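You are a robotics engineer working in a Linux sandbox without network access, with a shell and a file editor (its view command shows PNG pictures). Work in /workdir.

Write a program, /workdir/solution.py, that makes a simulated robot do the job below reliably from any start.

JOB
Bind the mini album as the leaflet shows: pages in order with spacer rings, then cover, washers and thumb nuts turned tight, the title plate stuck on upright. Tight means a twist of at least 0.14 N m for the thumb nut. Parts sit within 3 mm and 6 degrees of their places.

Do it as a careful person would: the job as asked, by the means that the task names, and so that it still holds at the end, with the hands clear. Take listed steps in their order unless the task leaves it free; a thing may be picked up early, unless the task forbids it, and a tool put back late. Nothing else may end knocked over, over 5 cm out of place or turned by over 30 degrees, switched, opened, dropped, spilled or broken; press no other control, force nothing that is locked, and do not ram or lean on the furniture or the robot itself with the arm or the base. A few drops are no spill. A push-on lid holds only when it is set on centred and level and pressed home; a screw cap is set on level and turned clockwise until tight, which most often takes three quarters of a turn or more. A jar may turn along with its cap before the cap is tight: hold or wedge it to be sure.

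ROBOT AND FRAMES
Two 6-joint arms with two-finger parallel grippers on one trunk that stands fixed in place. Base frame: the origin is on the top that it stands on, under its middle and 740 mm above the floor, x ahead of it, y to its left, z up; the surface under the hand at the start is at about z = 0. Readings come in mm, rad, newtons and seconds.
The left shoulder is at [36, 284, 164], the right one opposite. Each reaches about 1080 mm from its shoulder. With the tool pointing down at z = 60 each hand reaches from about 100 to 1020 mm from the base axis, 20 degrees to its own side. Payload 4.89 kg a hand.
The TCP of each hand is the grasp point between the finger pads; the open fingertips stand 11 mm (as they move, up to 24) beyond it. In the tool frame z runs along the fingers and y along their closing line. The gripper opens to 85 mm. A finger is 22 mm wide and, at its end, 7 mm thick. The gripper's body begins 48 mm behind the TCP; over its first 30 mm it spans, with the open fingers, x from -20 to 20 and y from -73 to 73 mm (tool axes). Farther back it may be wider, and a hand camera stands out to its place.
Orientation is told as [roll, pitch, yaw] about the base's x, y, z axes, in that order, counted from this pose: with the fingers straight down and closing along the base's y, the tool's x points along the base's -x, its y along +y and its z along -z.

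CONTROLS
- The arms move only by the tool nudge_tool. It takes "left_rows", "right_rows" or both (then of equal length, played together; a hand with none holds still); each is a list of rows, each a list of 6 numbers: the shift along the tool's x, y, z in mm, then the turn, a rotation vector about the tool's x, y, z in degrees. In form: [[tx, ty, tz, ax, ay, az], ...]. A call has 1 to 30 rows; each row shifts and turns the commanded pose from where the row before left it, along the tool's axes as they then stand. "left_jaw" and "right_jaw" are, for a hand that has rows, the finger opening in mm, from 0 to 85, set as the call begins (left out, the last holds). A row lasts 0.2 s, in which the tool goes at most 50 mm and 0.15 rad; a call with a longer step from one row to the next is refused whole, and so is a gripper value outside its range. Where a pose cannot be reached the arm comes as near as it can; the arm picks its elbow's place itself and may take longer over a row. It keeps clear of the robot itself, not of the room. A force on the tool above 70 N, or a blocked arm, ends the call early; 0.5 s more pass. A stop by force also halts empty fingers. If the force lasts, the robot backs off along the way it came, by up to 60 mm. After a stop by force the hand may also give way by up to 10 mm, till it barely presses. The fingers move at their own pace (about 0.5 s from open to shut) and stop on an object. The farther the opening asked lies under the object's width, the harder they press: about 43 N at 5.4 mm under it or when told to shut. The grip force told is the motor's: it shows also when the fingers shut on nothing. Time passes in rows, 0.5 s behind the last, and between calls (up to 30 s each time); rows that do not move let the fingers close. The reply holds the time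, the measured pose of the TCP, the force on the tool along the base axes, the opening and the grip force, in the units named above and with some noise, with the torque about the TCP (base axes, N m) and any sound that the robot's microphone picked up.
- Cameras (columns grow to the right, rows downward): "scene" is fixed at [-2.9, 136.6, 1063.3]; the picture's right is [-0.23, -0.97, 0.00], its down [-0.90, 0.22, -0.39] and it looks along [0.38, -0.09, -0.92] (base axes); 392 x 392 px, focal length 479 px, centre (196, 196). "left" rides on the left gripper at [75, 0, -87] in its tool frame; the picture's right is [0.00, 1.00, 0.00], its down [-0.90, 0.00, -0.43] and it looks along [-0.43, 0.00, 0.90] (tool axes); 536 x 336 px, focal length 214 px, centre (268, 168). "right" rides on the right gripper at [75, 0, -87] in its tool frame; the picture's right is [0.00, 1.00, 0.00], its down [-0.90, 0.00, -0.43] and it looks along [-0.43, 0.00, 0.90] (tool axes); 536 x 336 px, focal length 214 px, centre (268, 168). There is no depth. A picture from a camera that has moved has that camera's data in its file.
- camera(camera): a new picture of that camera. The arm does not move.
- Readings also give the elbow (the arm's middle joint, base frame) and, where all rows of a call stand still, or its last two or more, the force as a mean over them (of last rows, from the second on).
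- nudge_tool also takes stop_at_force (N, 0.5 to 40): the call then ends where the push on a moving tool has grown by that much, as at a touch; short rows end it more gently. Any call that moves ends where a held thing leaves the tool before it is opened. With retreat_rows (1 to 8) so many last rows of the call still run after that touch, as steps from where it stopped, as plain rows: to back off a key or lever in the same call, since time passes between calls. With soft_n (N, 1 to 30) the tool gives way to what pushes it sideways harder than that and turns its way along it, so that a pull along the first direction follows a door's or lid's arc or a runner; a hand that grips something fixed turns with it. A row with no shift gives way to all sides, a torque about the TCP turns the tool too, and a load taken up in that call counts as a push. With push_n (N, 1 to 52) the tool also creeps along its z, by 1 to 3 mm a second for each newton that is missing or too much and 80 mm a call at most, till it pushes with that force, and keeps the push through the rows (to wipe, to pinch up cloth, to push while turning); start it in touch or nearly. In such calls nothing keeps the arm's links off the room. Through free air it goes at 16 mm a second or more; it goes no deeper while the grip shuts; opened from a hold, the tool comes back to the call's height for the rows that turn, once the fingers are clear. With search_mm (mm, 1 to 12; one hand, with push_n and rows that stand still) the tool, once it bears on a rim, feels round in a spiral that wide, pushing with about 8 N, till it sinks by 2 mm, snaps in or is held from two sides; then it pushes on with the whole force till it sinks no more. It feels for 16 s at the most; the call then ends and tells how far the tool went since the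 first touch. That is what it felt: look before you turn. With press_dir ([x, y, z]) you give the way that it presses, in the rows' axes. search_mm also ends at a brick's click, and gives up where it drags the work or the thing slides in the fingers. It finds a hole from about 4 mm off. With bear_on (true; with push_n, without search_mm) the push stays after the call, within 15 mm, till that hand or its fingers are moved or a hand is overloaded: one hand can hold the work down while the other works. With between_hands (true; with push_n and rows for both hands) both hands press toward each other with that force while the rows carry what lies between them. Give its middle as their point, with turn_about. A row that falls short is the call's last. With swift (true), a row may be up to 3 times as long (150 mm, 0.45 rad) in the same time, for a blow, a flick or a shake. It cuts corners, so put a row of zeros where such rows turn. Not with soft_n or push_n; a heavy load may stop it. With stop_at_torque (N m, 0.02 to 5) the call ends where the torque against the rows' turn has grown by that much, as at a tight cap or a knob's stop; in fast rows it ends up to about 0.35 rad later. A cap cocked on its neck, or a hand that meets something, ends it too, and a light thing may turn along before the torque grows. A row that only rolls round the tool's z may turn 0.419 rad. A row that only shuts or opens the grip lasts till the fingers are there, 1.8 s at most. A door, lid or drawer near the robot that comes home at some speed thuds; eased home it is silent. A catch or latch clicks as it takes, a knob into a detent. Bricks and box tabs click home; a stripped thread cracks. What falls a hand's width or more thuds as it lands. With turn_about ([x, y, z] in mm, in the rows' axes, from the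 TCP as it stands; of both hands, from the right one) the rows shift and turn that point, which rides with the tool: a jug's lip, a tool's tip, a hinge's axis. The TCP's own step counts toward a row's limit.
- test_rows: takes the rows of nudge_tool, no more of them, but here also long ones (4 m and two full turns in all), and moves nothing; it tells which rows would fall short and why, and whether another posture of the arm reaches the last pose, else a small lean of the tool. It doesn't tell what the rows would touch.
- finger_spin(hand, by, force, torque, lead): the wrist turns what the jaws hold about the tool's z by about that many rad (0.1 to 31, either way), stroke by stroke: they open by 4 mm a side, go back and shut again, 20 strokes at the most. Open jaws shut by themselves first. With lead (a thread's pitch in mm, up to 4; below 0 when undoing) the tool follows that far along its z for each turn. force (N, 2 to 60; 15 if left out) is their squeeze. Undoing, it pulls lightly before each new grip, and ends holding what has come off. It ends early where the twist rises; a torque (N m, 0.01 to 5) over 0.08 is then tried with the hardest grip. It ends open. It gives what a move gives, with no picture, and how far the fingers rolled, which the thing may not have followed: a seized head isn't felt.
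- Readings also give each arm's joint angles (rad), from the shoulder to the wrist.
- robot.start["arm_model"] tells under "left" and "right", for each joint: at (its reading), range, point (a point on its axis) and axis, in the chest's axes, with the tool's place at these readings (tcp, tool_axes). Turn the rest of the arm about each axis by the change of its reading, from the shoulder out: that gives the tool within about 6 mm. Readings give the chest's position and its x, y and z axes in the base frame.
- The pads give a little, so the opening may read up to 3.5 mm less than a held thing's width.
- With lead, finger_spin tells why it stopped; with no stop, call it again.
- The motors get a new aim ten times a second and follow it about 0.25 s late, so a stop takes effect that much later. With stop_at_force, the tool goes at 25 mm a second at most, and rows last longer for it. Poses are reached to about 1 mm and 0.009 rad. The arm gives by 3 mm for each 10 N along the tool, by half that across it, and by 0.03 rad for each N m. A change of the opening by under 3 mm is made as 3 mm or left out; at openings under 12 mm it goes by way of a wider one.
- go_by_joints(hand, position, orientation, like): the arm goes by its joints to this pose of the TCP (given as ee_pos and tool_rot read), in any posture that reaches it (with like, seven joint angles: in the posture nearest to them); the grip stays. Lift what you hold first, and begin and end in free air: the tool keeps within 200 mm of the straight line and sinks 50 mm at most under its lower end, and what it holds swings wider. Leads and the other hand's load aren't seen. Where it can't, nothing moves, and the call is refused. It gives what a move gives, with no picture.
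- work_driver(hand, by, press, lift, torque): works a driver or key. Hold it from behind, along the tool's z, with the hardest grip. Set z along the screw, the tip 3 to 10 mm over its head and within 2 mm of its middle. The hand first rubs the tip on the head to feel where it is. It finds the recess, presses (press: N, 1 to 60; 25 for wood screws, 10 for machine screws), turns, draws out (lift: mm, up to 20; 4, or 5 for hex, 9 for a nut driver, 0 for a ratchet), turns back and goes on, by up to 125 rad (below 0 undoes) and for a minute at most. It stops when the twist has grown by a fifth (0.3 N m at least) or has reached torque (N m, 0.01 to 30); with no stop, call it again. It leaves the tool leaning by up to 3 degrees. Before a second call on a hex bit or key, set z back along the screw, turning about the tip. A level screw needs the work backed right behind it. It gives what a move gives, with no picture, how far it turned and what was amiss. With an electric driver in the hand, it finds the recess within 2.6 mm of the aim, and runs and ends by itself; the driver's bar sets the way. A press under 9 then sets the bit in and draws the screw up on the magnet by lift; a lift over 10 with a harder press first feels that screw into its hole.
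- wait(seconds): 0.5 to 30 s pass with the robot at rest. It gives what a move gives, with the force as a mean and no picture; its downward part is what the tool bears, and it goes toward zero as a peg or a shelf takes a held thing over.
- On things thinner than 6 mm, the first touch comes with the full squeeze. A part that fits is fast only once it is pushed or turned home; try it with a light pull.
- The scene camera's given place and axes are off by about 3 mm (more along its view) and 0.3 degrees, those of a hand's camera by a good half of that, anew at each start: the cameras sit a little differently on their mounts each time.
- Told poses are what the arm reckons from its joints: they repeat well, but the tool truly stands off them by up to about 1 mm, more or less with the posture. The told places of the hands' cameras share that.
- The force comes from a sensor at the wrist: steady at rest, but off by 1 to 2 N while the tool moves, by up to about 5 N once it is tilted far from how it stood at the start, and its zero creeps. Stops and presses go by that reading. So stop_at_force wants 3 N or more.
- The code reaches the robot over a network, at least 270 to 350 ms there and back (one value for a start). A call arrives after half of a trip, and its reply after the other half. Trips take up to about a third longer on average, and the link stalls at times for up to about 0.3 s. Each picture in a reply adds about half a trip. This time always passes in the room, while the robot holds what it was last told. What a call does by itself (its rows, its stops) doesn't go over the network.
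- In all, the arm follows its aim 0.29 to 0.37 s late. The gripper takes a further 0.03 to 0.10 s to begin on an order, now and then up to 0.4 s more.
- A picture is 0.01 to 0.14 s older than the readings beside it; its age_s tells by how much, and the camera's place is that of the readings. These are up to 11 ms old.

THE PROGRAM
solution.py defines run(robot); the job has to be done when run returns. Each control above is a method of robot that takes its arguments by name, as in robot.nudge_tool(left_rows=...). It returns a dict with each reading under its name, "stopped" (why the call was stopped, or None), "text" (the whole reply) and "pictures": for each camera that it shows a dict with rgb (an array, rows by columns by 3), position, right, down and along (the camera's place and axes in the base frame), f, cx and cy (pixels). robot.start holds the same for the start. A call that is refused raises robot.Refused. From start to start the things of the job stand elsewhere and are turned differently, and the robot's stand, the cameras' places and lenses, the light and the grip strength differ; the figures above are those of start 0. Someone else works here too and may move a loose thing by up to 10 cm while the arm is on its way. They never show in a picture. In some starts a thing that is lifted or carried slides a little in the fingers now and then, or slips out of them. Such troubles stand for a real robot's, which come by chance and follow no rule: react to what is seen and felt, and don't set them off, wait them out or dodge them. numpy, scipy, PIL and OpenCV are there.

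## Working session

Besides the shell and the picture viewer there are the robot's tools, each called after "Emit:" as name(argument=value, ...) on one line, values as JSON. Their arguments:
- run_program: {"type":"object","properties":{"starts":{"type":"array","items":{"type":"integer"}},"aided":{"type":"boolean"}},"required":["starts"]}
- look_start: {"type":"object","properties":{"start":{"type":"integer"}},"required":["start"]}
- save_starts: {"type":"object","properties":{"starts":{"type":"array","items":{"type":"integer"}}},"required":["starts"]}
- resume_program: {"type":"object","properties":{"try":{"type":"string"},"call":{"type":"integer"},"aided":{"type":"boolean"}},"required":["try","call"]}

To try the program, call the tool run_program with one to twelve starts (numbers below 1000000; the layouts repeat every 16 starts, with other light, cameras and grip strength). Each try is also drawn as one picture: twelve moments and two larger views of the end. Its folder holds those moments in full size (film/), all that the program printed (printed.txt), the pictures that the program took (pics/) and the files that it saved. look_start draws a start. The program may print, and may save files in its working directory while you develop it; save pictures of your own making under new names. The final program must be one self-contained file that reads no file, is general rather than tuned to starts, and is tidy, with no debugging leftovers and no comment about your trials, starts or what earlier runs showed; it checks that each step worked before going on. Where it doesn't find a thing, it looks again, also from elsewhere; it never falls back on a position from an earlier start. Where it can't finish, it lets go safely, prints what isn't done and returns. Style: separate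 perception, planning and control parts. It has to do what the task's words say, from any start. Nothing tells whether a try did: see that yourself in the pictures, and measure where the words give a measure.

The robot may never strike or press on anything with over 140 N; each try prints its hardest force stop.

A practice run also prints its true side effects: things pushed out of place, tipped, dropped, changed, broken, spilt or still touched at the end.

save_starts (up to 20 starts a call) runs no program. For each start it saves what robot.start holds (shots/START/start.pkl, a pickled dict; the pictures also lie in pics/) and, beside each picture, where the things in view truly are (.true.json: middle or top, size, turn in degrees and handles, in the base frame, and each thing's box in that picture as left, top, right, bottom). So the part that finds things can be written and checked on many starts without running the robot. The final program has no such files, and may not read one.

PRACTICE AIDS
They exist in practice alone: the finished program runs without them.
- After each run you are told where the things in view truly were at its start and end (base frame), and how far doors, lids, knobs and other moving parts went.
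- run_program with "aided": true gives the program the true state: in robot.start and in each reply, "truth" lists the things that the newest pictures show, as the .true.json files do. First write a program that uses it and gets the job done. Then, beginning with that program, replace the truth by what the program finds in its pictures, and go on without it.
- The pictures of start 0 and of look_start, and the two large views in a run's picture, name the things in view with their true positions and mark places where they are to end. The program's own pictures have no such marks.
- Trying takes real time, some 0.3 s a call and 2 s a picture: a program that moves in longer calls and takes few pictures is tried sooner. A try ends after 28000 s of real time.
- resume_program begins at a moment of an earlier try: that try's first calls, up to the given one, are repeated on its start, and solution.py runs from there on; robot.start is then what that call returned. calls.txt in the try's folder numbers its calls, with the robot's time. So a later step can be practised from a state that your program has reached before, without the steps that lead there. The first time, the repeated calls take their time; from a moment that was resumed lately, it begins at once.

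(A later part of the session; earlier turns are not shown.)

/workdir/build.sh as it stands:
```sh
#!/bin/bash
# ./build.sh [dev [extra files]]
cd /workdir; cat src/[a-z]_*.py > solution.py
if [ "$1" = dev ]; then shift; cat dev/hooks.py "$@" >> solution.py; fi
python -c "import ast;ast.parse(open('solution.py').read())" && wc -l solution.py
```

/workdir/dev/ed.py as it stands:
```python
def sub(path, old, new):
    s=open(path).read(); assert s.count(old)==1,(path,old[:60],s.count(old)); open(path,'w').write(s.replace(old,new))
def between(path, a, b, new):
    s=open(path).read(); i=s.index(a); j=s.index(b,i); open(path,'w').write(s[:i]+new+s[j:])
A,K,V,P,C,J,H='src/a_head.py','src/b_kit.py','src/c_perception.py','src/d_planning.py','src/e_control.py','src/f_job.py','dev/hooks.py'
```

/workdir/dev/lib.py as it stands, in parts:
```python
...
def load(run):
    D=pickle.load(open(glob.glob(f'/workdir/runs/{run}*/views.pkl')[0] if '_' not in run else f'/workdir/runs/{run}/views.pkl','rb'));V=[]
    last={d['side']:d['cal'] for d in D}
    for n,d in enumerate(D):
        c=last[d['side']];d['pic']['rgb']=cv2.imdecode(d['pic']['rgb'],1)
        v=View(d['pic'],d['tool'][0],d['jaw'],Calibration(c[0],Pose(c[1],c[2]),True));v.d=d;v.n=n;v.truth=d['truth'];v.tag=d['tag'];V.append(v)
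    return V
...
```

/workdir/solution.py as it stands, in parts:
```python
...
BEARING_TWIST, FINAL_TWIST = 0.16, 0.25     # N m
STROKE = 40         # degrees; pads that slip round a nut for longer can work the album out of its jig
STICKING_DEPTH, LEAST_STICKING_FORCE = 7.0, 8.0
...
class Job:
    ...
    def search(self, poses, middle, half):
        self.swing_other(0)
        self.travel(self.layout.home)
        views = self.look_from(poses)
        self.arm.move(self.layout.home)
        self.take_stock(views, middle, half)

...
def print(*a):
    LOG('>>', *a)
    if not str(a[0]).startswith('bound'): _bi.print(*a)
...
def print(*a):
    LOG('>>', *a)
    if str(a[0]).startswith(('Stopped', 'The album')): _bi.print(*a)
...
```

```bash
cd /workdir; ls -ld --time-style=full-iso runs/094_* runs/094_*/log.txt runs/094_*/film.png | awk '{print $7,$9}'; uptime; nproc; for d in runs/094_*; do echo "## $d"; grep "DROP\|SHOVED\|>> title\|twist 0.25\|end, cpu" $d/log.txt | cut -c1-130; done
```

```text
12:06:18.070665984 runs/094_start104
00:00:00.000000000 runs/094_start104/film.png
12:05:48.174667327 runs/094_start104/log.txt
10:44:41.855300865 runs/094_start1108
00:00:00.000000000 runs/094_start1108/film.png
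10:44:13.886887124 runs/094_start1108/log.txt
10:42:44.814891124 runs/094_start1110
00:00:00.000000000 runs/094_start1110/film.png
10:42:13.486892531 runs/094_start1110/log.txt
10:46:02.618882241 runs/094_start1113
00:00:00.000000000 runs/094_start1113/film.png
10:45:34.654883497 runs/094_start1113/log.txt
10:44:48.514885569 runs/094_start1116
00:00:00.000000000 runs/094_start1116/film.png
10:44:21.090886800 runs/094_start1116/log.txt
10:47:10.234879204 runs/094_start94
00:00:00.000000000 runs/094_start94/film.png
10:46:44.134880377 runs/094_start94/log.txt
10:44:30.794886365 runs/094_start96
00:00:00.000000000 runs/094_start96/film.png
10:44:02.162887651 runs/094_start96/log.txt
12:22:35.526622088 runs/094_start97
00:00:00.000000000 runs/094_start97/film.png
12:22:00.086623680 runs/094_start97/log.txt
 12:23:00 up 22:02,  0 users,  load average: 0.06, 0.03, 0.00
2
## runs/094_start104
[1537.2]    twist 0.25 False turned 50
[1559.6]    twist 0.25 False turned 51
[1599.4] DROP title plate at 59 mm -24 -42 [([-24.0, -42.0, 63.0], -91.0, 0)]
[1667.8]    SHOVED [314.   2.  84.] [315.  56.  84.] 89 0 l p[315.5  53.2  93.2] aim[315.22  52.99  93.41] yaw 88.5 F[-0.4, -0.5, 
[1704.9] >> title plate at 59 mm: neither hand could get at it
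[1741.9] DROP title plate at 59 mm -27 -45 [([-27.0, -44.0, 63.0], -91.0, 0)]
[1814.5]    SHOVED [312.  -1.  84.] [313.  53.  84.] 89 0 l p[312.2  50.6  93. ] aim[312.37  50.56  93.35] yaw 89.0 F[1.0, -0.7, -
[1851.7] >> title plate at 59 mm: neither hand could get at it
[1897.8] DROP title plate at 59 mm -32 47 [([-33.0, 47.0, 63.0], -91.0, 0)]
[1965.5]    SHOVED [309. 171.  84.] [308. 117.  84.] -1 0 l p[308.  119.3  93.3] aim[307.84 119.86  93.43] yaw -1.0 F[0.5, -0.3, -
[2000.7] >> title plate at 59 mm: neither hand could get at it
[2071.5] end, cpu 84.921144485
## runs/094_start1108
[1303.7]    twist 0.25 False turned 51
[1324.7]    twist 0.25 False turned 50
[1367.6] DROP title plate at 59 mm -34 -46 [([-35.0, -46.0, 62.0], -92.0, 0)]
[1437.6] >> title plate at 59 mm: it has to be laid down and taken anew
[1542.7] DROP title plate at 59 mm -27 -33 [([-28.0, -33.0, 62.0], -90.0, 0)]
[1612.0]    SHOVED [362. -88.  84.] [362. -59.  84.] 0 0 l p[361.8 -62.4  93.7] aim[362.04 -62.43  93.86] yaw -0.4 F[0.4, -0.4, -0
[1648.8] >> title plate at 59 mm: neither hand could get at it
[1696.2] DROP title plate at 59 mm -31 38 [([-32.0, 38.0, 62.0], -92.0, 0)]
[1769.3]    SHOVED [360.  64.  84.] [359.  10.  84.] -2 0 l p[359.4  11.9  93.9] aim[359.12  12.46  93.85] yaw -1.5 F[1.0, -0.5, -
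[1806.2] >> title plate at 59 mm: neither hand could get at it
[1880.6] end, cpu 75.057964523
## runs/094_start1110
[1298.8]    twist 0.25 False turned 51
[1319.9]    twist 0.25 False turned 51
[1360.0] DROP title plate at 59 mm -24 30 [([-25.0, 30.0, 63.0], -91.0, 0)]
[1427.7] >> title plate at 59 mm: it has to be laid down and taken anew
[1520.2] DROP title plate at 59 mm -36 -28 [([-36.0, -28.0, 63.0], -92.0, 0)]
[1601.4] DROP title plate at 59 mm -24 28 [([-24.0, 28.0, 63.0], -92.0, 0)]
[1669.2] >> title plate at 59 mm: it has to be laid down and taken anew
[1788.4] end, cpu 77.280399231
## runs/094_start1113
[1428.3]    twist 0.25 True turned 29
[1443.9]    twist 0.25 True turned 17
[1477.9] DROP title plate at 59 mm -27 34 [([-27.0, 33.0, 63.0], -91.0, 0)]
[1641.4]    SHOVED [314. 116.  83.] [312.  62.  83.] -2 0 l p[312.   64.5  93.7] aim[312.19  64.89  93.34] yaw -1.9 F[0.5, -0.4, -
[1678.2] >> title plate at 59 mm: neither hand could get at it
[1723.3] DROP title plate at 59 mm -24 32 [([-24.0, 31.0, 63.0], -92.0, 0)]
[1793.1]    SHOVED [317. 109.  83.] [316.  80.  83.] 88 0 l p[316.6  82.8  93.6] aim[316.58  82.74  93.43] yaw 88.3 F[0.7, -0.4, -
[1832.2] >> title plate at 59 mm: neither hand could get at it
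[1877.1] DROP title plate at 59 mm -29 -25 [([-29.0, -26.0, 63.0], -92.0, 0)]
[1959.4] >> title plate at 59 mm: it has to be laid down and taken anew
[2093.7] end, cpu 99.317369429
## runs/094_start1116
[1302.5]    twist 0.25 False turned 50
[1319.1]    twist 0.25 True turned 18
[1361.0] DROP title plate at 59 mm -32 -38 [([-34.0, -38.0, 62.0], -91.0, 0)]
[1430.8]    SHOVED [306.   7.  84.] [307.  36.  84.] -1 0 l p[306.9  32.1  94.6] aim[306.85  32.49  94.43] yaw -1.0 F[0.5, -0.4, -
[1467.5] >> title plate at 59 mm: neither hand could get at it
[1517.2] DROP title plate at 59 mm -24 29 [([-25.0, 28.0, 62.0], 89.0, 0)]
[1595.5] >> title plate at 59 mm: it has to be laid down and taken anew
[1705.7] DROP title plate at 59 mm -34 -32 [([-35.0, -31.0, 62.0], -91.0, 0)]
[1775.2] >> title plate at 59 mm: it has to be laid down and taken anew
[1901.1] end, cpu 74.227042821
## runs/094_start94
[1496.8]    twist 0.25 False turned 51
[1518.7]    twist 0.25 False turned 50
[1561.4] DROP title plate at 59 mm -34 -32 [([-34.0, -32.0, 62.0], -90.0, 0)]
[1632.7] >> title plate at 59 mm: it has to be laid down and taken anew
[1743.8] DROP title plate at 59 mm -30 -45 [([-30.0, -45.0, 62.0], -91.0, 0)]
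[1815.2]    SHOVED [308.  -0.  84.] [309.  54.  84.] -1 0 l p[309.3  51.2  94.6] aim[309.04  50.75  94.11] yaw -1.3 F[-0.7, 0.3, -
[1853.3] >> title plate at 59 mm: neither hand could get at it
[1892.9] DROP title plate at 59 mm -25 -43 [([-25.0, -43.0, 62.0], -91.0, 0)]
[1970.4]    SHOVED [313.   1.  84.] [315.  55.  84.] 88 0 l p[315.4  52.4  94.1] aim[315.11  52.23  94.01] yaw 88.3 F[-0.5, 0.1, -
[2010.5] >> title plate at 59 mm: neither hand could get at it
[2152.7] end, cpu 99.901749959
## runs/094_start96
[1342.3]    twist 0.25 False turned 51
[1361.9]    twist 0.25 True turned 32
[1395.5] DROP title plate at 59 mm -24 32 [([-24.0, 33.0, 62.0], -91.0, 0)]
[1463.5]    SHOVED [368. 159.  84.] [367. 130.  84.] 89 0 l p[367.4 133.8  93.8] aim[367.09 133.34  93.79] yaw 88.7 F[-0.2, 0.5, 0
[1501.4] >> title plate at 59 mm: neither hand could get at it
[1555.5] >> title plate at 59 mm: it isn't where it was seen
[1594.7] DROP title plate at 59 mm -31 -46 [([-31.0, -46.0, 62.0], -92.0, 0)]
[1662.7]    SHOVED [356.  -0.  84.] [358.  54.  84.] -2 0 l p[358.1  51.2  94. ] aim[358.    51.04  93.89] yaw -1.6 F[-0.4, 0.3, 0
[1698.6] >> title plate at 59 mm: neither hand could get at it
[1741.8] DROP title plate at 59 mm -32 34 [([-33.0, 33.0, 62.0], -92.0, 0)]
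[1819.2] >> title plate at 59 mm: it has to be laid down and taken anew
[1952.0] end, cpu 83.582851297
## runs/094_start97
[1402.9]    twist 0.25 False turned 54
[1430.5]    twist 0.25 False turned 54
[1472.5] DROP title plate at 59 mm -31 26 [([-31.0, 26.0, 62.0], -98.0, 2)]
[1565.9] >> title plate at 59 mm: it isn't where it was seen
[1613.8] DROP title plate at 59 mm -24 -48 [([-24.0, -48.0, 65.0], -94.0, 2)]
[1676.1] >> title plate at 59 mm: the fingers met something on their way down
[1735.2] >> title plate at 59 mm: the fingers met something on their way down
[1806.0]    SHOVED [355.  -5.  86.] [359.  49.  86.] -94 0 l p[356.2   8.6  95.2] aim[356.22   8.8   95.95] yaw -93.9 F[-0.2, -0.3
[1844.0] >> title plate at 59 mm: neither hand could get at it
[1874.4]    SHOVED [358.   9.  86.] [360.  38.  86.] 86 0 l p[358.8   8.7  95.4] aim[358.78   9.07  96.02] yaw 86.0 F[0.3, -0.4, 1
[1912.2] >> title plate at 59 mm: neither hand could get at it
[1944.3]    SHOVED [360.  10.  86.] [361.  39.  86.] -94 0 l p[360.2   9.6  96.3] aim[360.26   9.57  96.84] yaw -93.5 F[0.4, -0.1,
[1982.2] >> title plate at 59 mm: neither hand could get at it
[2012.7]    SHOVED [338.  53.  86.] [367.  51.  86.] 87 0 l p[353.3  51.6  95.9] aim[353.02  51.63  96.33] yaw 86.8 F[0.0, -0.9, 0
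[2050.5] >> title plate at 59 mm: neither hand could get at it
[2078.7]    SHOVED [355.  11.  86.] [357.  40.  86.] -94 0 l p[356.7  36.3  95.3] aim[356.5   36.52  95.7 ] yaw -94.0 F[0.5, -0.8,
[2116.7] >> title plate at 59 mm: neither hand could get at it
[2164.3] DROP title plate at 59 mm -30 -43 [([-30.0, -43.0, 63.0], -91.0, 0)]
[2234.7]    SHOVED [357.   2.  86.] [358.  56.  86.] -1 0 l p[357.5  53.3  96.6] aim[357.81  52.92  96.01] yaw -0.7 F[0.3, -0.6, 1
[2270.5] >> title plate at 59 mm: neither hand could get at it
[2335.3] end, cpu 133.775535749
```

```bash
cd /workdir; ./build.sh; awk 'length>120' solution.py | head; python -m pyflakes solution.py 2>&1 | head; grep -n "check_nuts\|tighten\|MOST_ROWS\|snug\|cover_under" solution.py
```

```text
2198 solution.py
python3.13: No module named pyflakes
1066:    def cover_under(self, part):
1075:        cover = self.cover_under(part)
1422:    cover = layout.cover_under(part)
1487:MOST_ROWS = 30
1544:        for n in range(0, len(rows), MOST_ROWS):
1545:            self.reply = self.robot.nudge_tool(**{f"{self.side}_rows": rows[n:n + MOST_ROWS]}, **options)
1743:def snug(arm, pose):
1798:                insist(self.tighten_nuts)
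2125:            if self.arm.spin(THREAD_PITCH, pose + (0, 0, 2.5)) and snug(self.arm, pose):
2129:    def tighten_nuts(self):
2134:            if not snug(self.arm, pose):
```

```bash
cd /workdir; python - <<'E'
import sys; sys.path.insert(0,'dev')
from ed import *
sub(C,'# degrees; pads that slip round a nut for longer can work the album out of its jig','# degrees that a nut is turned by with one hard grip')
E
./build.sh; cp solution.py final_solution.py; grep -n "truth\|open(\|pickle\|LOG(" solution.py; sed -n 1,32p solution.py; for s in 97 104 94; do stat -c '%w %n' runs/094_start$s runs/094_start$s/log.txt; ls -l --time-style=full-iso runs/094_start$s/pics | awk 'NR==2||NR==200{print $7,$9}'; done
```

```text
2198 solution.py
"""Bind the mini album: pages and spacer rings, cover, washers, thumb nuts, title plate.

Lengths are in mm and angles in degrees unless a name says otherwise.  A part's frame has its
origin in the middle of its underside, z up and x toward the bound edge.
"""
import contextlib
import functools
import itertools
import math
import operator
from dataclasses import dataclass, field

import cv2
import numpy as np
from scipy.optimize import least_squares
from scipy.spatial.transform import Rotation

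first = operator.itemgetter(0)


# ======================================================================================
# Geometry
# ======================================================================================

class Pose:
    """A rigid placement: position p and rotation matrix R."""

    def __init__(self, p=(0, 0, 0), R=None):
        self.p = np.array(p, float)
        self.R = np.eye(3) if R is None else R

    def __matmul__(self, other):
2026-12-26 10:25:10.606938467 +0000 runs/094_start97
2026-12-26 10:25:12.130938399 +0000 runs/094_start97/log.txt
00:00:00.000000000 000_left.json
00:00:00.000000000 1286_left.json
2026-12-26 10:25:10.398938477 +0000 runs/094_start104
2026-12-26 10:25:12.142938398 +0000 runs/094_start104/log.txt
00:00:00.000000000 000_left.json
00:00:00.000000000 273_right.json
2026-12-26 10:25:11.006938449 +0000 runs/094_start94
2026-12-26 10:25:12.438938385 +0000 runs/094_start94/log.txt
00:00:00.000000000 000_left.json
00:00:00.000000000 238_right.json
```

Emit:
run_program(starts=[108])

```text
start 108: the program ran to its end; ended at 1542 s after 638 calls; force stops 0; side effects: none; picture: runs/095_start108/film.png
truly, at the start (base frame, mm): album page middle [320.0, -170.0, 21.0], turned -90.0 degrees; spacer ring middle [395.0, 20.0, 12.0], turned -35.0 degrees; album page middle [420.0, 340.0, 21.0], turned -90.0 degrees; album page middle [215.0, -170.0, 21.0], turned -90.0 degrees; album front cover middle [421.0, -170.0, 18.0], turned -90.0 degrees; title plate middle [320.0, 340.0, 19.0], turned -90.0 degrees; flower washer middle [410.0, 210.0, 18.0], turned -90.0 degrees; flower washer middle [410.0, -40.0, 18.0], turned -90.0 degrees; thumb nut middle [420.0, 145.0, 14.0], turned -90.0 degrees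; album leaflet middle [566.0, 85.0, 133.0], turned -90.0 degrees; album back cover middle [320.0, 85.0, 40.0], turned -90.0 degrees; album project board middle [305.0, 85.0, 8.0], turned -90.0 degrees; purple t-shirt middle [283.0, 579.0, 32.0], its own corners (two of the hem, then the upper outer ends) [[204.0, 575.0, 1.0], [276.0, 583.0, 1.0], [332.0, 481.0, 1.0], [228.0, 656.0, 1.0]], the middle of its top edge [367.0, 557.0, 5.0], 20% lying open
truly, at the end (base frame, mm): album page middle [320.0, 85.0, 17.0], turned -91.0 degrees; album page middle [320.0, 86.0, 28.0], turned -91.0 degrees; album page middle [320.0, 86.0, 39.0], turned -91.0 degrees; album page middle [320.0, 86.0, 50.0], turned -91.0 degrees; album front cover middle [320.0, 86.0, 57.0], turned -91.0 degrees; title plate middle [312.0, 87.0, 62.0], turned -91.0 degrees; flower washer middle [340.0, 127.0, 60.0], turned -91.0 degrees; flower washer middle [339.0, 44.0, 60.0], turned -92.0 degrees; thumb nut middle [341.0, 127.0, 68.0], turned -174.0 degrees; thumb nut middle [340.0, 43.0, 68.0], turned 21.0 degrees; album back cover middle [321.0, 86.0, 40.0], turned -91.0 degrees; album project board middle [305.0, 85.0, 8.0], turned -90.0 degrees; album leaflet middle [566.0, 85.0, 133.0], turned -90.0 degrees
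bound: orange page at 12 mm
bound: spacer ring on the left post at 15 mm
bound: spacer ring on the right post at 15 mm
bound: green page at 23 mm
bound: spacer ring on the left post at 26 mm
bound: spacer ring on the right post at 26 mm
bound: yellow page at 34 mm
bound: spacer ring on the left post at 36 mm
bound: spacer ring on the right post at 36 mm
bound: purple page at 44 mm
bound: spacer ring on the left post at 47 mm
bound: spacer ring on the right post at 47 mm
bound: cover at 55 mm
bound: washer on the left post at 59 mm
bound: washer on the right post at 59 mm
bound: thumb nut on the left post at 62 mm
bound: thumb nut on the right post at 62 mm
bound: title plate at 59 mm
The album is bound.
```

Emit:
run_program(starts=[109,110,111,112,113,114,115,116,117,118])

```text
start 109: the program ran to its end; ended at 1446 s after 634 calls; force stops 0; side effects: none; picture: runs/096_start109/film.png
truly, at the start (base frame, mm): album page middle [370.0, -270.0, 21.0], turned -90.0 degrees; album page middle [265.0, 240.0, 21.0], turned -90.0 degrees; album page middle [470.0, 240.0, 21.0], turned -90.0 degrees; album page middle [265.0, -270.0, 21.0], turned -90.0 degrees; spacer ring middle [390.0, -140.0, 12.0], turned 11.0 degrees; album front cover middle [471.0, -270.0, 18.0], turned -90.0 degrees; title plate middle [370.0, 240.0, 19.0], turned -90.0 degrees; flower washer middle [460.0, 110.0, 18.0], turned -90.0 degrees; flower washer middle [460.0, -140.0, 18.0], turned -90.0 degrees; thumb nut middle [429.0, 153.0, 14.0], turned 67.0 degrees; thumb nut middle [544.0, 228.0, 6.0], turned -174.0 degrees; album leaflet middle [616.0, -15.0, 133.0], turned -90.0 degrees; album back cover middle [370.0, -15.0, 40.0], turned -90.0 degrees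; album project board middle [355.0, -15.0, 8.0], turned -90.0 degrees; cotton napkin middle [354.0, -488.0, 23.0], its own corners [[360.0, -498.0, 1.0], [314.0, -585.0, 1.0], [379.0, -514.0, 1.0], [401.0, -366.0, 1.0]], 21% lying open
truly, at the end (base frame, mm): album page middle [369.0, -15.0, 17.0], turned -90.0 degrees; album page middle [369.0, -15.0, 28.0], turned -90.0 degrees; album front cover middle [370.0, -14.0, 57.0], turned -90.0 degrees; title plate middle [361.0, -14.0, 62.0], turned -90.0 degrees; flower washer middle [389.0, 27.0, 60.0], turned -91.0 degrees; flower washer middle [389.0, -57.0, 60.0], turned -91.0 degrees; thumb nut middle [389.0, 27.0, 68.0], turned -46.0 degrees; thumb nut middle [389.0, -57.0, 68.0], turned 146.0 degrees; album back cover middle [370.0, -15.0, 40.0], turned -90.0 degrees; album project board middle [355.0, -15.0, 8.0], turned -90.0 degrees; album leaflet middle [616.0, -15.0, 133.0], turned -90.0 degrees
bound: orange page at 12 mm
bound: spacer ring on the left post at 15 mm
bound: spacer ring on the right post at 15 mm
bound: green page at 23 mm
bound: spacer ring on the left post at 26 mm
bound: spacer ring on the right post at 26 mm
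bound: yellow page at 34 mm
bound: spacer ring on the left post at 36 mm
bound: spacer ring on the right post at 36 mm
bound: purple page at 44 mm
bound: spacer ring on the left post at 47 mm
bound: spacer ring on the right post at 47 mm
bound: cover at 55 mm
bound: washer on the left post at 59 mm
bound: washer on the right post at 59 mm
bound: thumb nut on the left post at 62 mm
thumb nut on the right post at 62 mm: it has to be laid down and taken anew
bound: thumb nut on the right post at 62 mm
bound: title plate at 59 mm
The album is bound.

start 110: the program ran to its end; ended at 1555 s after 809 calls; force stops 0; side effects: none; picture: runs/096_start110/film.png
truly, at the start (base frame, mm): album page middle [320.0, -170.0, 21.0], turned -90.0 degrees; spacer ring middle [262.0, 176.0, 12.0], turned -121.0 degrees; album page middle [215.0, 340.0, 21.0], turned -90.0 degrees; spacer ring middle [339.0, -80.0, 12.0], turned -57.0 degrees; spacer ring middle [301.0, -13.0, 12.0], turned -23.0 degrees; album page middle [420.0, 340.0, 21.0], turned -90.0 degrees; spacer ring middle [258.0, 11.0, 12.0], turned -109.0 degrees; album page middle [215.0, -170.0, 21.0], turned -90.0 degrees; spacer ring middle [207.0, 86.0, 12.0], turned 122.0 degrees; spacer ring middle [526.0, -171.0, 4.0], turned -147.0 degrees; album front cover middle [421.0, -170.0, 18.0], turned -90.0 degrees; title plate middle [320.0, 340.0, 19.0], turned -90.0 degrees; flower washer middle [410.0, 210.0, 18.0], turned -90.0 degrees; flower washer middle [410.0, -40.0, 18.0], turned -90.0 degrees; thumb nut middle [371.0, 187.0, 14.0], turned -19.0 degrees; thumb nut middle [280.0, 264.0, 14.0], turned 84.0 degrees
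truly, at the end (base frame, mm): album page middle [320.0, 85.0, 17.0], turned -89.0 degrees; album page middle [320.0, 85.0, 28.0], turned -90.0 degrees; album page middle [320.0, 85.0, 39.0], turned -90.0 degrees; album page middle [320.0, 85.0, 50.0], turned -90.0 degrees; album front cover middle [320.0, 85.0, 57.0], turned -90.0 degrees; title plate middle [311.0, 86.0, 62.0], turned -90.0 degrees; flower washer middle [339.0, 43.0, 60.0], turned -91.0 degrees; flower washer middle [339.0, 127.0, 60.0], turned -90.0 degrees; thumb nut middle [339.0, 127.0, 68.0], turned -128.0 degrees; thumb nut middle [340.0, 43.0, 68.0], turned -33.0 degrees; album back cover middle [320.0, 85.0, 40.0], turned -90.0 degrees; album project board middle [305.0, 85.0, 8.0], turned -90.0 degrees; album leaflet middle [566.0, 85.0, 133.0], turned -90.0 degrees
bound: orange page at 12 mm
bound: spacer ring on the left post at 15 mm
bound: spacer ring on the right post at 15 mm
bound: green page at 23 mm
bound: spacer ring on the left post at 26 mm
bound: spacer ring on the right post at 26 mm
bound: yellow page at 34 mm
bound: spacer ring on the left post at 36 mm
bound: spacer ring on the right post at 36 mm
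bound: purple page at 44 mm
spacer ring on the left post at 47 mm: it has to be laid down and taken anew
spacer ring on the left post at 47 mm: it isn't where it was seen
bound: spacer ring on the left post at 47 mm
spacer ring on the right post at 47 mm: it has to be laid down and taken anew
bound: spacer ring on the right post at 47 mm
bound: cover at 55 mm
bound: washer on the left post at 59 mm
bound: washer on the right post at 59 mm
bound: thumb nut on the left post at 62 mm
bound: thumb nut on the right post at 62 mm
bound: title plate at 59 mm
The album is bound.

start 111: the program ran to its end; ended at 1826 s after 868 calls; force stops 0; side effects: none; picture: runs/096_start111/film.png
truly, at the start (base frame, mm): album page middle [370.0, -170.0, 21.0], turned -90.0 degrees; spacer ring middle [342.0, -32.0, 12.0], turned -31.0 degrees; album page middle [265.0, 340.0, 21.0], turned -90.0 degrees; spacer ring middle [376.0, 173.0, 12.0], turned -121.0 degrees; album page middle [470.0, 340.0, 21.0], turned -90.0 degrees; spacer ring middle [209.0, 210.0, 12.0], turned 51.0 degrees; spacer ring middle [185.0, 276.0, 8.0], turned -161.0 degrees; album page middle [265.0, -170.0, 21.0], turned -90.0 degrees; spacer ring middle [144.0, 7.0, 4.0], turned -129.0 degrees; album front cover middle [471.0, -170.0, 18.0], turned -90.0 degrees; title plate middle [370.0, 340.0, 19.0], turned -90.0 degrees; flower washer middle [460.0, 210.0, 18.0], turned -90.0 degrees; flower washer middle [460.0, -40.0, 18.0], turned -90.0 degrees; thumb nut middle [425.0, 162.0, 14.0], turned -178.0 degrees; thumb nut middle [633.0, -167.0, 6.0], turned -89.0 degrees; album leaflet middle [616.0, 85.0, 133.0], turned -90.0 degrees
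truly, at the end (base frame, mm): album page middle [370.0, 85.0, 17.0], turned -91.0 degrees; album page middle [370.0, 85.0, 28.0], turned -91.0 degrees; album page middle [370.0, 85.0, 39.0], turned -91.0 degrees; album front cover middle [370.0, 85.0, 57.0], turned -91.0 degrees; title plate middle [362.0, 86.0, 62.0], turned -91.0 degrees; flower washer middle [390.0, 127.0, 60.0], turned -92.0 degrees; flower washer middle [389.0, 43.0, 60.0], turned -91.0 degrees; thumb nut middle [390.0, 127.0, 68.0], turned 80.0 degrees; thumb nut middle [389.0, 43.0, 68.0], turned 86.0 degrees; album back cover middle [370.0, 85.0, 40.0], turned -91.0 degrees; album project board middle [355.0, 85.0, 8.0], turned -90.0 degrees; album leaflet middle [616.0, 85.0, 133.0], turned -90.0 degrees
bound: orange page at 12 mm
bound: spacer ring on the left post at 15 mm
bound: spacer ring on the right post at 15 mm
bound: green page at 23 mm
bound: spacer ring on the left post at 26 mm
bound: spacer ring on the right post at 26 mm
bound: yellow page at 34 mm
bound: spacer ring on the left post at 36 mm
bound: spacer ring on the right post at 36 mm
bound: purple page at 44 mm
spacer ring on the left post at 47 mm: it has to be laid down and taken anew
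bound: spacer ring on the left post at 47 mm
spacer ring on the right post at 47 mm: it has to be laid down and taken anew
bound: spacer ring on the right post at 47 mm
bound: cover at 55 mm
bound: washer on the left post at 59 mm
bound: washer on the right post at 59 mm
bound: thumb nut on the left post at 62 mm
thumb nut on the right post at 62 mm: it has to be laid down and taken anew
bound: thumb nut on the right post at 62 mm
bound: title plate at 59 mm
The album is bound.

start 112: the program ran to its end; ended at 1433 s after 629 calls; force stops 0; side effects: none; picture: runs/096_start112/film.png
truly, at the start (base frame, mm): album page middle [370.0, -170.0, 21.0], turned -90.0 degrees; spacer ring middle [471.0, 23.0, 12.0], turned -134.0 degrees; spacer ring middle [281.0, 208.0, 12.0], turned 68.0 degrees; album page middle [265.0, 340.0, 21.0], turned -90.0 degrees; spacer ring middle [175.0, -5.0, 4.0], turned -117.0 degrees; spacer ring middle [135.0, 12.0, 4.0], turned -107.0 degrees; album page middle [470.0, 340.0, 21.0], turned -90.0 degrees; spacer ring middle [388.0, 233.0, 12.0], turned 178.0 degrees; spacer ring middle [340.0, -26.0, 12.0], turned -156.0 degrees; album page middle [265.0, -170.0, 21.0], turned -90.0 degrees; spacer ring middle [575.0, 354.0, 4.0], turned -108.0 degrees; spacer ring middle [200.0, -140.0, 12.0], turned -157.0 degrees; album front cover middle [471.0, -170.0, 18.0], turned -90.0 degrees; title plate middle [370.0, 340.0, 19.0], turned -90.0 degrees; flower washer middle [460.0, 210.0, 18.0], turned -90.0 degrees; flower washer middle [460.0, -40.0, 18.0], turned -90.0 degrees
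truly, at the end (base frame, mm): album page middle [370.0, 86.0, 17.0], turned -90.0 degrees; album page middle [370.0, 85.0, 28.0], turned -90.0 degrees; album page middle [370.0, 85.0, 39.0], turned -90.0 degrees; album front cover middle [370.0, 86.0, 57.0], turned -90.0 degrees; title plate middle [362.0, 87.0, 62.0], turned -91.0 degrees; flower washer middle [390.0, 44.0, 60.0], turned -90.0 degrees; flower washer middle [390.0, 128.0, 60.0], turned -91.0 degrees; thumb nut middle [390.0, 127.0, 68.0], turned 167.0 degrees; thumb nut middle [390.0, 43.0, 68.0], turned 170.0 degrees; album back cover middle [370.0, 85.0, 40.0], turned -90.0 degrees; album project board middle [355.0, 85.0, 8.0], turned -90.0 degrees; album leaflet middle [616.0, 85.0, 133.0], turned -90.0 degrees
bound: orange page at 12 mm
bound: spacer ring on the left post at 15 mm
bound: spacer ring on the right post at 15 mm
bound: green page at 23 mm
bound: spacer ring on the left post at 26 mm
bound: spacer ring on the right post at 26 mm
bound: yellow page at 34 mm
bound: spacer ring on the left post at 36 mm
bound: spacer ring on the right post at 36 mm
bound: purple page at 44 mm
bound: spacer ring on the left post at 47 mm
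bound: spacer ring on the right post at 47 mm
bound: cover at 55 mm
bound: washer on the left post at 59 mm
bound: washer on the right post at 59 mm
bound: thumb nut on the left post at 62 mm
bound: thumb nut on the right post at 62 mm
bound: title plate at 59 mm
The album is bound.

start 113: the program ran to its end; ended at 1411 s after 671 calls; force stops 0; side effects: none; picture: runs/096_start113/film.png
truly, at the start (base frame, mm): album page middle [370.0, -170.0, 21.0], turned -90.0 degrees; spacer ring middle [555.0, 414.0, 4.0], turned -50.0 degrees; spacer ring middle [362.0, 205.0, 12.0], turned 8.0 degrees; album page middle [265.0, 340.0, 21.0], turned -90.0 degrees; spacer ring middle [265.0, 83.0, 12.0], turned 166.0 degrees; spacer ring middle [194.0, -242.0, 12.0], turned -54.0 degrees; album page middle [470.0, 340.0, 21.0], turned -90.0 degrees; spacer ring middle [334.0, -73.0, 12.0], turned -128.0 degrees; spacer ring middle [158.0, -25.0, 4.0], turned -15.0 degrees; album page middle [265.0, -170.0, 21.0], turned -90.0 degrees; spacer ring middle [116.0, 177.0, 4.0], turned 142.0 degrees; spacer ring middle [401.0, -25.0, 12.0], turned 82.0 degrees; album front cover middle [471.0, -170.0, 18.0], turned -90.0 degrees; title plate middle [370.0, 340.0, 19.0], turned -90.0 degrees; flower washer middle [460.0, 210.0, 18.0], turned -90.0 degrees; flower washer middle [460.0, -40.0, 18.0], turned -90.0 degrees
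truly, at the end (base frame, mm): album page middle [370.0, 85.0, 17.0], turned -90.0 degrees; album page middle [370.0, 85.0, 28.0], turned -90.0 degrees; album page middle [370.0, 85.0, 39.0], turned -90.0 degrees; album page middle [370.0, 85.0, 50.0], turned -91.0 degrees; album front cover middle [370.0, 85.0, 57.0], turned -91.0 degrees; title plate middle [361.0, 86.0, 62.0], turned -91.0 degrees; flower washer middle [389.0, 42.0, 60.0], turned -91.0 degrees; flower washer middle [390.0, 126.0, 60.0], turned -91.0 degrees; thumb nut middle [389.0, 43.0, 68.0], turned 43.0 degrees; thumb nut middle [390.0, 127.0, 68.0], turned -24.0 degrees; album back cover middle [370.0, 85.0, 40.0], turned -90.0 degrees; album project board middle [355.0, 85.0, 8.0], turned -90.0 degrees; album leaflet middle [616.0, 85.0, 133.0], turned -90.0 degrees
bound: orange page at 12 mm
bound: spacer ring on the left post at 15 mm
bound: spacer ring on the right post at 15 mm
bound: green page at 23 mm
bound: spacer ring on the left post at 26 mm
spacer ring on the right post at 26 mm: the fingers didn't close on it
bound: spacer ring on the right post at 26 mm
bound: yellow page at 34 mm
bound: spacer ring on the left post at 36 mm
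bound: spacer ring on the right post at 36 mm
bound: purple page at 44 mm
bound: spacer ring on the left post at 47 mm
bound: spacer ring on the right post at 47 mm
bound: cover at 55 mm
bound: washer on the left post at 59 mm
bound: washer on the right post at 59 mm
bound: thumb nut on the left post at 62 mm
bound: thumb nut on the right post at 62 mm
bound: title plate at 59 mm
The album is bound.

start 114: the program ran to its end; ended at 1478 s after 737 calls; force stops 0; side effects: none; picture: runs/096_start114/film.png
truly, at the start (base frame, mm): album page middle [320.0, -170.0, 21.0], turned -90.0 degrees; album page middle [215.0, 340.0, 21.0], turned -90.0 degrees; album page middle [420.0, 340.0, 21.0], turned -90.0 degrees; album page middle [215.0, -170.0, 21.0], turned -90.0 degrees; album front cover middle [421.0, -170.0, 18.0], turned -90.0 degrees; title plate middle [320.0, 340.0, 19.0], turned -90.0 degrees; flower washer middle [410.0, 210.0, 18.0], turned -90.0 degrees; flower washer middle [410.0, -40.0, 18.0], turned -90.0 degrees; thumb nut middle [393.0, 248.0, 14.0], turned -95.0 degrees; thumb nut middle [397.0, 123.0, 14.0], turned -84.0 degrees; album leaflet middle [566.0, 85.0, 133.0], turned -90.0 degrees; album back cover middle [320.0, 85.0, 40.0], turned -90.0 degrees; purple t-shirt middle [283.0, 579.0, 32.0], its own corners (two of the hem, then the upper outer ends) [[204.0, 575.0, 1.0], [276.0, 583.0, 1.0], [332.0, 481.0, 1.0], [228.0, 656.0, 1.0]], the middle of its top edge [367.0, 557.0, 5.0], 20% lying open; album project board middle [305.0, 85.0, 8.0], turned -90.0 degrees
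truly, at the end (base frame, mm): album page middle [319.0, 84.0, 17.0], turned -90.0 degrees; album page middle [320.0, 84.0, 28.0], turned -90.0 degrees; album page middle [320.0, 83.0, 39.0], turned -90.0 degrees; album page middle [319.0, 83.0, 50.0], turned -90.0 degrees; album front cover middle [320.0, 84.0, 57.0], turned -91.0 degrees; title plate middle [312.0, 84.0, 62.0], turned -91.0 degrees; flower washer middle [339.0, 41.0, 60.0], turned -88.0 degrees; flower washer middle [339.0, 125.0, 60.0], turned -91.0 degrees; thumb nut middle [339.0, 42.0, 68.0], turned -177.0 degrees; thumb nut middle [340.0, 126.0, 68.0], turned 147.0 degrees; album back cover middle [320.0, 84.0, 40.0], turned -90.0 degrees; album project board middle [305.0, 84.0, 8.0], turned -90.0 degrees; album leaflet middle [566.0, 85.0, 133.0], turned -90.0 degrees
bound: orange page at 12 mm
bound: spacer ring on the left post at 15 mm
bound: spacer ring on the right post at 15 mm
bound: green page at 23 mm
bound: spacer ring on the left post at 26 mm
bound: spacer ring on the right post at 26 mm
bound: yellow page at 34 mm
bound: spacer ring on the left post at 36 mm
bound: spacer ring on the right post at 36 mm
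bound: purple page at 44 mm
spacer ring on the left post at 47 mm: it has to be laid down and taken anew
bound: spacer ring on the left post at 47 mm
bound: spacer ring on the right post at 47 mm
bound: cover at 55 mm
bound: washer on the left post at 59 mm
bound: washer on the right post at 59 mm
bound: thumb nut on the left post at 62 mm
bound: thumb nut on the right post at 62 mm
bound: title plate at 59 mm
The album is bound.

start 115: the program ran to its end; ended at 1357 s after 624 calls; force stops 0; side effects: none; picture: runs/096_start115/film.png
truly, at the start (base frame, mm): album page middle [320.0, -220.0, 21.0], turned -90.0 degrees; album page middle [215.0, 290.0, 21.0], turned -90.0 degrees; album page middle [420.0, 290.0, 21.0], turned -90.0 degrees; album page middle [215.0, -220.0, 21.0], turned -90.0 degrees; album front cover middle [421.0, -220.0, 18.0], turned -90.0 degrees; title plate middle [320.0, 290.0, 19.0], turned -90.0 degrees; flower washer middle [410.0, 160.0, 18.0], turned -90.0 degrees; flower washer middle [410.0, -90.0, 18.0], turned -90.0 degrees; thumb nut middle [443.0, 114.0, 14.0], turned 16.0 degrees; album leaflet middle [566.0, 35.0, 133.0], turned -90.0 degrees; album back cover middle [320.0, 35.0, 40.0], turned -90.0 degrees; cotton napkin middle [304.0, -438.0, 23.0], its own corners [[310.0, -448.0, 1.0], [264.0, -535.0, 1.0], [329.0, -464.0, 1.0], [351.0, -316.0, 1.0]], 21% lying open; album project board middle [305.0, 35.0, 8.0], turned -90.0 degrees
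truly, at the end (base frame, mm): album page middle [320.0, 36.0, 17.0], turned -90.0 degrees; album page middle [320.0, 36.0, 28.0], turned -91.0 degrees; album page middle [320.0, 36.0, 39.0], turned -91.0 degrees; album front cover middle [321.0, 36.0, 57.0], turned -91.0 degrees; title plate middle [312.0, 36.0, 62.0], turned -91.0 degrees; flower washer middle [341.0, 77.0, 60.0], turned -91.0 degrees; flower washer middle [340.0, -7.0, 60.0], turned -90.0 degrees; thumb nut middle [340.0, 77.0, 68.0], turned -97.0 degrees; thumb nut middle [340.0, -7.0, 68.0], turned -3.0 degrees; album back cover middle [320.0, 35.0, 40.0], turned -91.0 degrees; album project board middle [305.0, 35.0, 8.0], turned -90.0 degrees; album leaflet middle [566.0, 35.0, 133.0], turned -90.0 degrees
bound: orange page at 12 mm
bound: spacer ring on the left post at 15 mm
bound: spacer ring on the right post at 15 mm
bound: green page at 23 mm
bound: spacer ring on the left post at 26 mm
bound: spacer ring on the right post at 26 mm
bound: yellow page at 34 mm
bound: spacer ring on the left post at 36 mm
bound: spacer ring on the right post at 36 mm
bound: purple page at 44 mm
bound: spacer ring on the left post at 47 mm
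bound: spacer ring on the right post at 47 mm
bound: cover at 55 mm
bound: washer on the left post at 59 mm
bound: washer on the right post at 59 mm
bound: thumb nut on the left post at 62 mm
bound: thumb nut on the right post at 62 mm
bound: title plate at 59 mm
The album is bound.

start 116: the program ran to its end; ended at 1412 s after 618 calls; force stops 0; side effects: none; picture: runs/096_start116/film.png
truly, at the start (base frame, mm): album page middle [370.0, -270.0, 21.0], turned -90.0 degrees; spacer ring middle [414.0, 169.0, 12.0], turned 121.0 degrees; spacer ring middle [234.0, 34.0, 12.0], turned -148.0 degrees; album page middle [265.0, 240.0, 21.0], turned -90.0 degrees; spacer ring middle [229.0, -180.0, 12.0], turned -154.0 degrees; spacer ring middle [307.0, -47.0, 12.0], turned 133.0 degrees; album page middle [470.0, 240.0, 21.0], turned -90.0 degrees; spacer ring middle [385.0, 91.0, 12.0], turned 97.0 degrees; spacer ring middle [224.0, 144.0, 12.0], turned 93.0 degrees; album page middle [265.0, -270.0, 21.0], turned -90.0 degrees; spacer ring middle [158.0, 101.0, 4.0], turned -82.0 degrees; spacer ring middle [249.0, -11.0, 12.0], turned 27.0 degrees; album front cover middle [471.0, -270.0, 18.0], turned -90.0 degrees; title plate middle [370.0, 240.0, 19.0], turned -90.0 degrees; flower washer middle [460.0, 110.0, 18.0], turned -90.0 degrees; flower washer middle [460.0, -140.0, 18.0], turned -90.0 degrees
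truly, at the end (base frame, mm): album page middle [370.0, -15.0, 17.0], turned -91.0 degrees; album page middle [370.0, -15.0, 28.0], turned -91.0 degrees; album page middle [370.0, -15.0, 39.0], turned -91.0 degrees; album page middle [370.0, -15.0, 50.0], turned -91.0 degrees; album front cover middle [371.0, -15.0, 57.0], turned -91.0 degrees; title plate middle [363.0, -15.0, 62.0], turned -92.0 degrees; flower washer middle [391.0, 26.0, 60.0], turned -91.0 degrees; flower washer middle [390.0, -57.0, 60.0], turned -92.0 degrees; thumb nut middle [390.0, -58.0, 68.0], turned 168.0 degrees; thumb nut middle [391.0, 26.0, 68.0], turned -68.0 degrees; album back cover middle [371.0, -15.0, 40.0], turned -91.0 degrees; album project board middle [355.0, -15.0, 8.0], turned -90.0 degrees; album leaflet middle [616.0, -15.0, 133.0], turned -90.0 degrees
bound: orange page at 12 mm
bound: spacer ring on the left post at 15 mm
spacer ring on the right post at 15 mm: it isn't where it was seen
bound: spacer ring on the right post at 15 mm
bound: green page at 23 mm
bound: spacer ring on the left post at 26 mm
bound: spacer ring on the right post at 26 mm
bound: yellow page at 34 mm
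bound: spacer ring on the left post at 36 mm
bound: spacer ring on the right post at 36 mm
bound: purple page at 44 mm
bound: spacer ring on the left post at 47 mm
bound: spacer ring on the right post at 47 mm
bound: cover at 55 mm
bound: washer on the left post at 59 mm
bound: washer on the right post at 59 mm
bound: thumb nut on the left post at 62 mm
bound: thumb nut on the right post at 62 mm
bound: title plate at 59 mm
The album is bound.

start 117: the program ran to its end; ended at 1690 s after 1327 calls; force stops 0; side effects: none; picture: runs/096_start117/film.png
truly, at the start (base frame, mm): album page middle [320.0, -170.0, 21.0], turned -90.0 degrees; spacer ring middle [157.0, -136.0, 12.0], turned -83.0 degrees; spacer ring middle [132.0, 219.0, 8.0], turned 158.0 degrees; album page middle [215.0, 340.0, 21.0], turned -90.0 degrees; spacer ring middle [267.0, 297.0, 12.0], turned -49.0 degrees; album page middle [420.0, 340.0, 21.0], turned -90.0 degrees; spacer ring middle [147.0, 98.0, 12.0], turned -32.0 degrees; spacer ring middle [295.0, 219.0, 12.0], turned 102.0 degrees; album page middle [215.0, -170.0, 21.0], turned -90.0 degrees; spacer ring middle [259.0, 184.0, 12.0], turned 178.0 degrees; spacer ring middle [183.0, -72.0, 12.0], turned -43.0 degrees; album front cover middle [421.0, -170.0, 18.0], turned -90.0 degrees; title plate middle [320.0, 340.0, 19.0], turned -90.0 degrees; flower washer middle [410.0, 210.0, 18.0], turned -90.0 degrees; flower washer middle [410.0, -40.0, 18.0], turned -90.0 degrees; thumb nut middle [420.0, 145.0, 14.0], turned -90.0 degrees
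truly, at the end (base frame, mm): album page middle [320.0, 84.0, 17.0], turned -90.0 degrees; album page middle [320.0, 85.0, 28.0], turned -91.0 degrees; album page middle [320.0, 85.0, 39.0], turned -91.0 degrees; album page middle [320.0, 85.0, 50.0], turned -91.0 degrees; album front cover middle [320.0, 85.0, 57.0], turned -91.0 degrees; title plate middle [312.0, 85.0, 62.0], turned -91.0 degrees; flower washer middle [339.0, 42.0, 60.0], turned -92.0 degrees; flower washer middle [340.0, 126.0, 60.0], turned -91.0 degrees; thumb nut middle [339.0, 42.0, 68.0], turned 142.0 degrees; thumb nut middle [340.0, 126.0, 68.0], turned 169.0 degrees; album back cover middle [320.0, 85.0, 40.0], turned -91.0 degrees; album project board middle [305.0, 85.0, 8.0], turned -90.0 degrees; album leaflet middle [566.0, 85.0, 133.0], turned -90.0 degrees
bound: orange page at 12 mm
bound: spacer ring on the left post at 15 mm
bound: spacer ring on the right post at 15 mm
bound: green page at 23 mm
bound: spacer ring on the left post at 26 mm
bound: spacer ring on the right post at 26 mm
bound: yellow page at 34 mm
spacer ring on the left post at 36 mm: it has to be laid down and taken anew
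bound: spacer ring on the left post at 36 mm
bound: spacer ring on the right post at 36 mm
bound: purple page at 44 mm
bound: spacer ring on the left post at 47 mm
spacer ring on the right post at 47 mm: it has to be laid down and taken anew
spacer ring on the right post at 47 mm: the right arm stopped: stopped in row 6 (right hand): the held thing left the tool; the commanded pose is now the measured one
bound: spacer ring on the right post at 47 mm
bound: cover at 55 mm
bound: washer on the left post at 59 mm
bound: washer on the right post at 59 mm
bound: thumb nut on the left post at 62 mm
bound: thumb nut on the right post at 62 mm
bound: title plate at 59 mm
The album is bound.

start 118: the program ran to its end; ended at 1358 s after 609 calls; force stops 0; side effects: none; picture: runs/096_start118/film.png
truly, at the start (base frame, mm): album page middle [370.0, -220.0, 21.0], turned -90.0 degrees; spacer ring middle [286.0, 35.0, 12.0], turned -71.0 degrees; spacer ring middle [202.0, -203.0, 12.0], turned 80.0 degrees; album page middle [265.0, 290.0, 21.0], turned -90.0 degrees; spacer ring middle [117.0, 123.0, 4.0], turned 16.0 degrees; spacer ring middle [213.0, -126.0, 12.0], turned -153.0 degrees; album page middle [470.0, 290.0, 21.0], turned -90.0 degrees; spacer ring middle [424.0, -37.0, 12.0], turned 150.0 degrees; spacer ring middle [393.0, 121.0, 12.0], turned 162.0 degrees; album page middle [265.0, -220.0, 21.0], turned -90.0 degrees; spacer ring middle [183.0, 81.0, 8.0], turned 6.0 degrees; spacer ring middle [338.0, 209.0, 12.0], turned -175.0 degrees; album front cover middle [471.0, -220.0, 18.0], turned -90.0 degrees; title plate middle [370.0, 290.0, 19.0], turned -90.0 degrees; flower washer middle [460.0, 160.0, 18.0],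 turned -90.0 degrees; flower washer middle [460.0, -90.0, 18.0], turned -90.0 degrees
truly, at the end (base frame, mm): album page middle [370.0, 36.0, 17.0], turned -90.0 degrees; album page middle [370.0, 35.0, 28.0], turned -90.0 degrees; album page middle [369.0, 36.0, 39.0], turned -90.0 degrees; album front cover middle [370.0, 36.0, 57.0], turned -90.0 degrees; title plate middle [361.0, 36.0, 62.0], turned -91.0 degrees; flower washer middle [389.0, 77.0, 60.0], turned -90.0 degrees; flower washer middle [389.0, -7.0, 60.0], turned -92.0 degrees; thumb nut middle [389.0, 77.0, 68.0], turned 140.0 degrees; thumb nut middle [389.0, -7.0, 68.0], turned -113.0 degrees; album back cover middle [370.0, 35.0, 40.0], turned -90.0 degrees; album project board middle [355.0, 35.0, 8.0], turned -90.0 degrees; album leaflet middle [616.0, 35.0, 133.0], turned -90.0 degrees
bound: orange page at 12 mm
bound: spacer ring on the left post at 15 mm
bound: spacer ring on the right post at 15 mm
bound: green page at 23 mm
bound: spacer ring on the left post at 26 mm
bound: spacer ring on the right post at 26 mm
bound: yellow page at 34 mm
bound: spacer ring on the left post at 36 mm
bound: spacer ring on the right post at 36 mm
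bound: purple page at 44 mm
bound: spacer ring on the left post at 47 mm
spacer ring on the right post at 47 mm: it has to be laid down and taken anew
bound: spacer ring on the right post at 47 mm
bound: cover at 55 mm
bound: washer on the left post at 59 mm
bound: washer on the right post at 59 mm
bound: thumb nut on the left post at 62 mm
bound: thumb nut on the right post at 62 mm
bound: title plate at 59 mm
The album is bound.
```

```bash
cd /workdir; cmp solution.py final_solution.py && cmp solution.py runs/096_start117/solution.py && echo same; python - <<'E'
import cv2, numpy as np, glob, json, re
B={108:(320,86),109:(370,-15),110:(320,85),111:(370,85),112:(370,85),113:(370,85),114:(320,84),115:(320,35),116:(371,-15),117:(320,85),118:(370,35)}
ims=[]
for s,(x,y) in B.items():
    r=glob.glob(f'runs/09[56]_start{s}')[0]
    F=sorted((f for f in glob.glob(r+'/pics/*.png') if 'scene' not in f),key=lambda f:int(re.search(r'/(\d+)_',f[len(r):]).group(1)))
    f=F[-1]; c=json.load(open(f[:-4]+'.json'))
    if s==108: print(list(c))
    c=c.get('camera',c) if isinstance(c.get('camera'),dict) else c
    g=lambda *k: next(np.array(c[a],float) for a in k if a in c)
    C=np.array([(x+45,y+75,60),(x+45,y-75,60),(x-45,y-75,60),(x-45,y+75,60)],float)
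    q=C-g('position'); z=q@g('along')
    uv=np.column_stack([g('cx')+g('f')*(q@g('right'))/z,g('cy')+g('f')*(q@g('down'))/z])
    H=cv2.getPerspectiveTransform(np.float32(uv),np.float32([(0,0),(375,0),(375,225),(0,225)]))
    im=cv2.warpPerspective(cv2.imread(f),H,(375,225),flags=cv2.INTER_CUBIC)
    im=np.uint8(255*(im/255.)**0.7); cv2.putText(im,str(s),(3,16),0,0.6,(255,255,255),2); ims.append(im)
ims.append(np.zeros_like(im))
cv2.imwrite('view/show.png',np.vstack([np.hstack(ims[i*4:i*4+4]) for i in range(3)]))
E
```

```text
same
['position', 'right', 'down', 'along', 'f', 'cx', 'cy', 'age_s']
```

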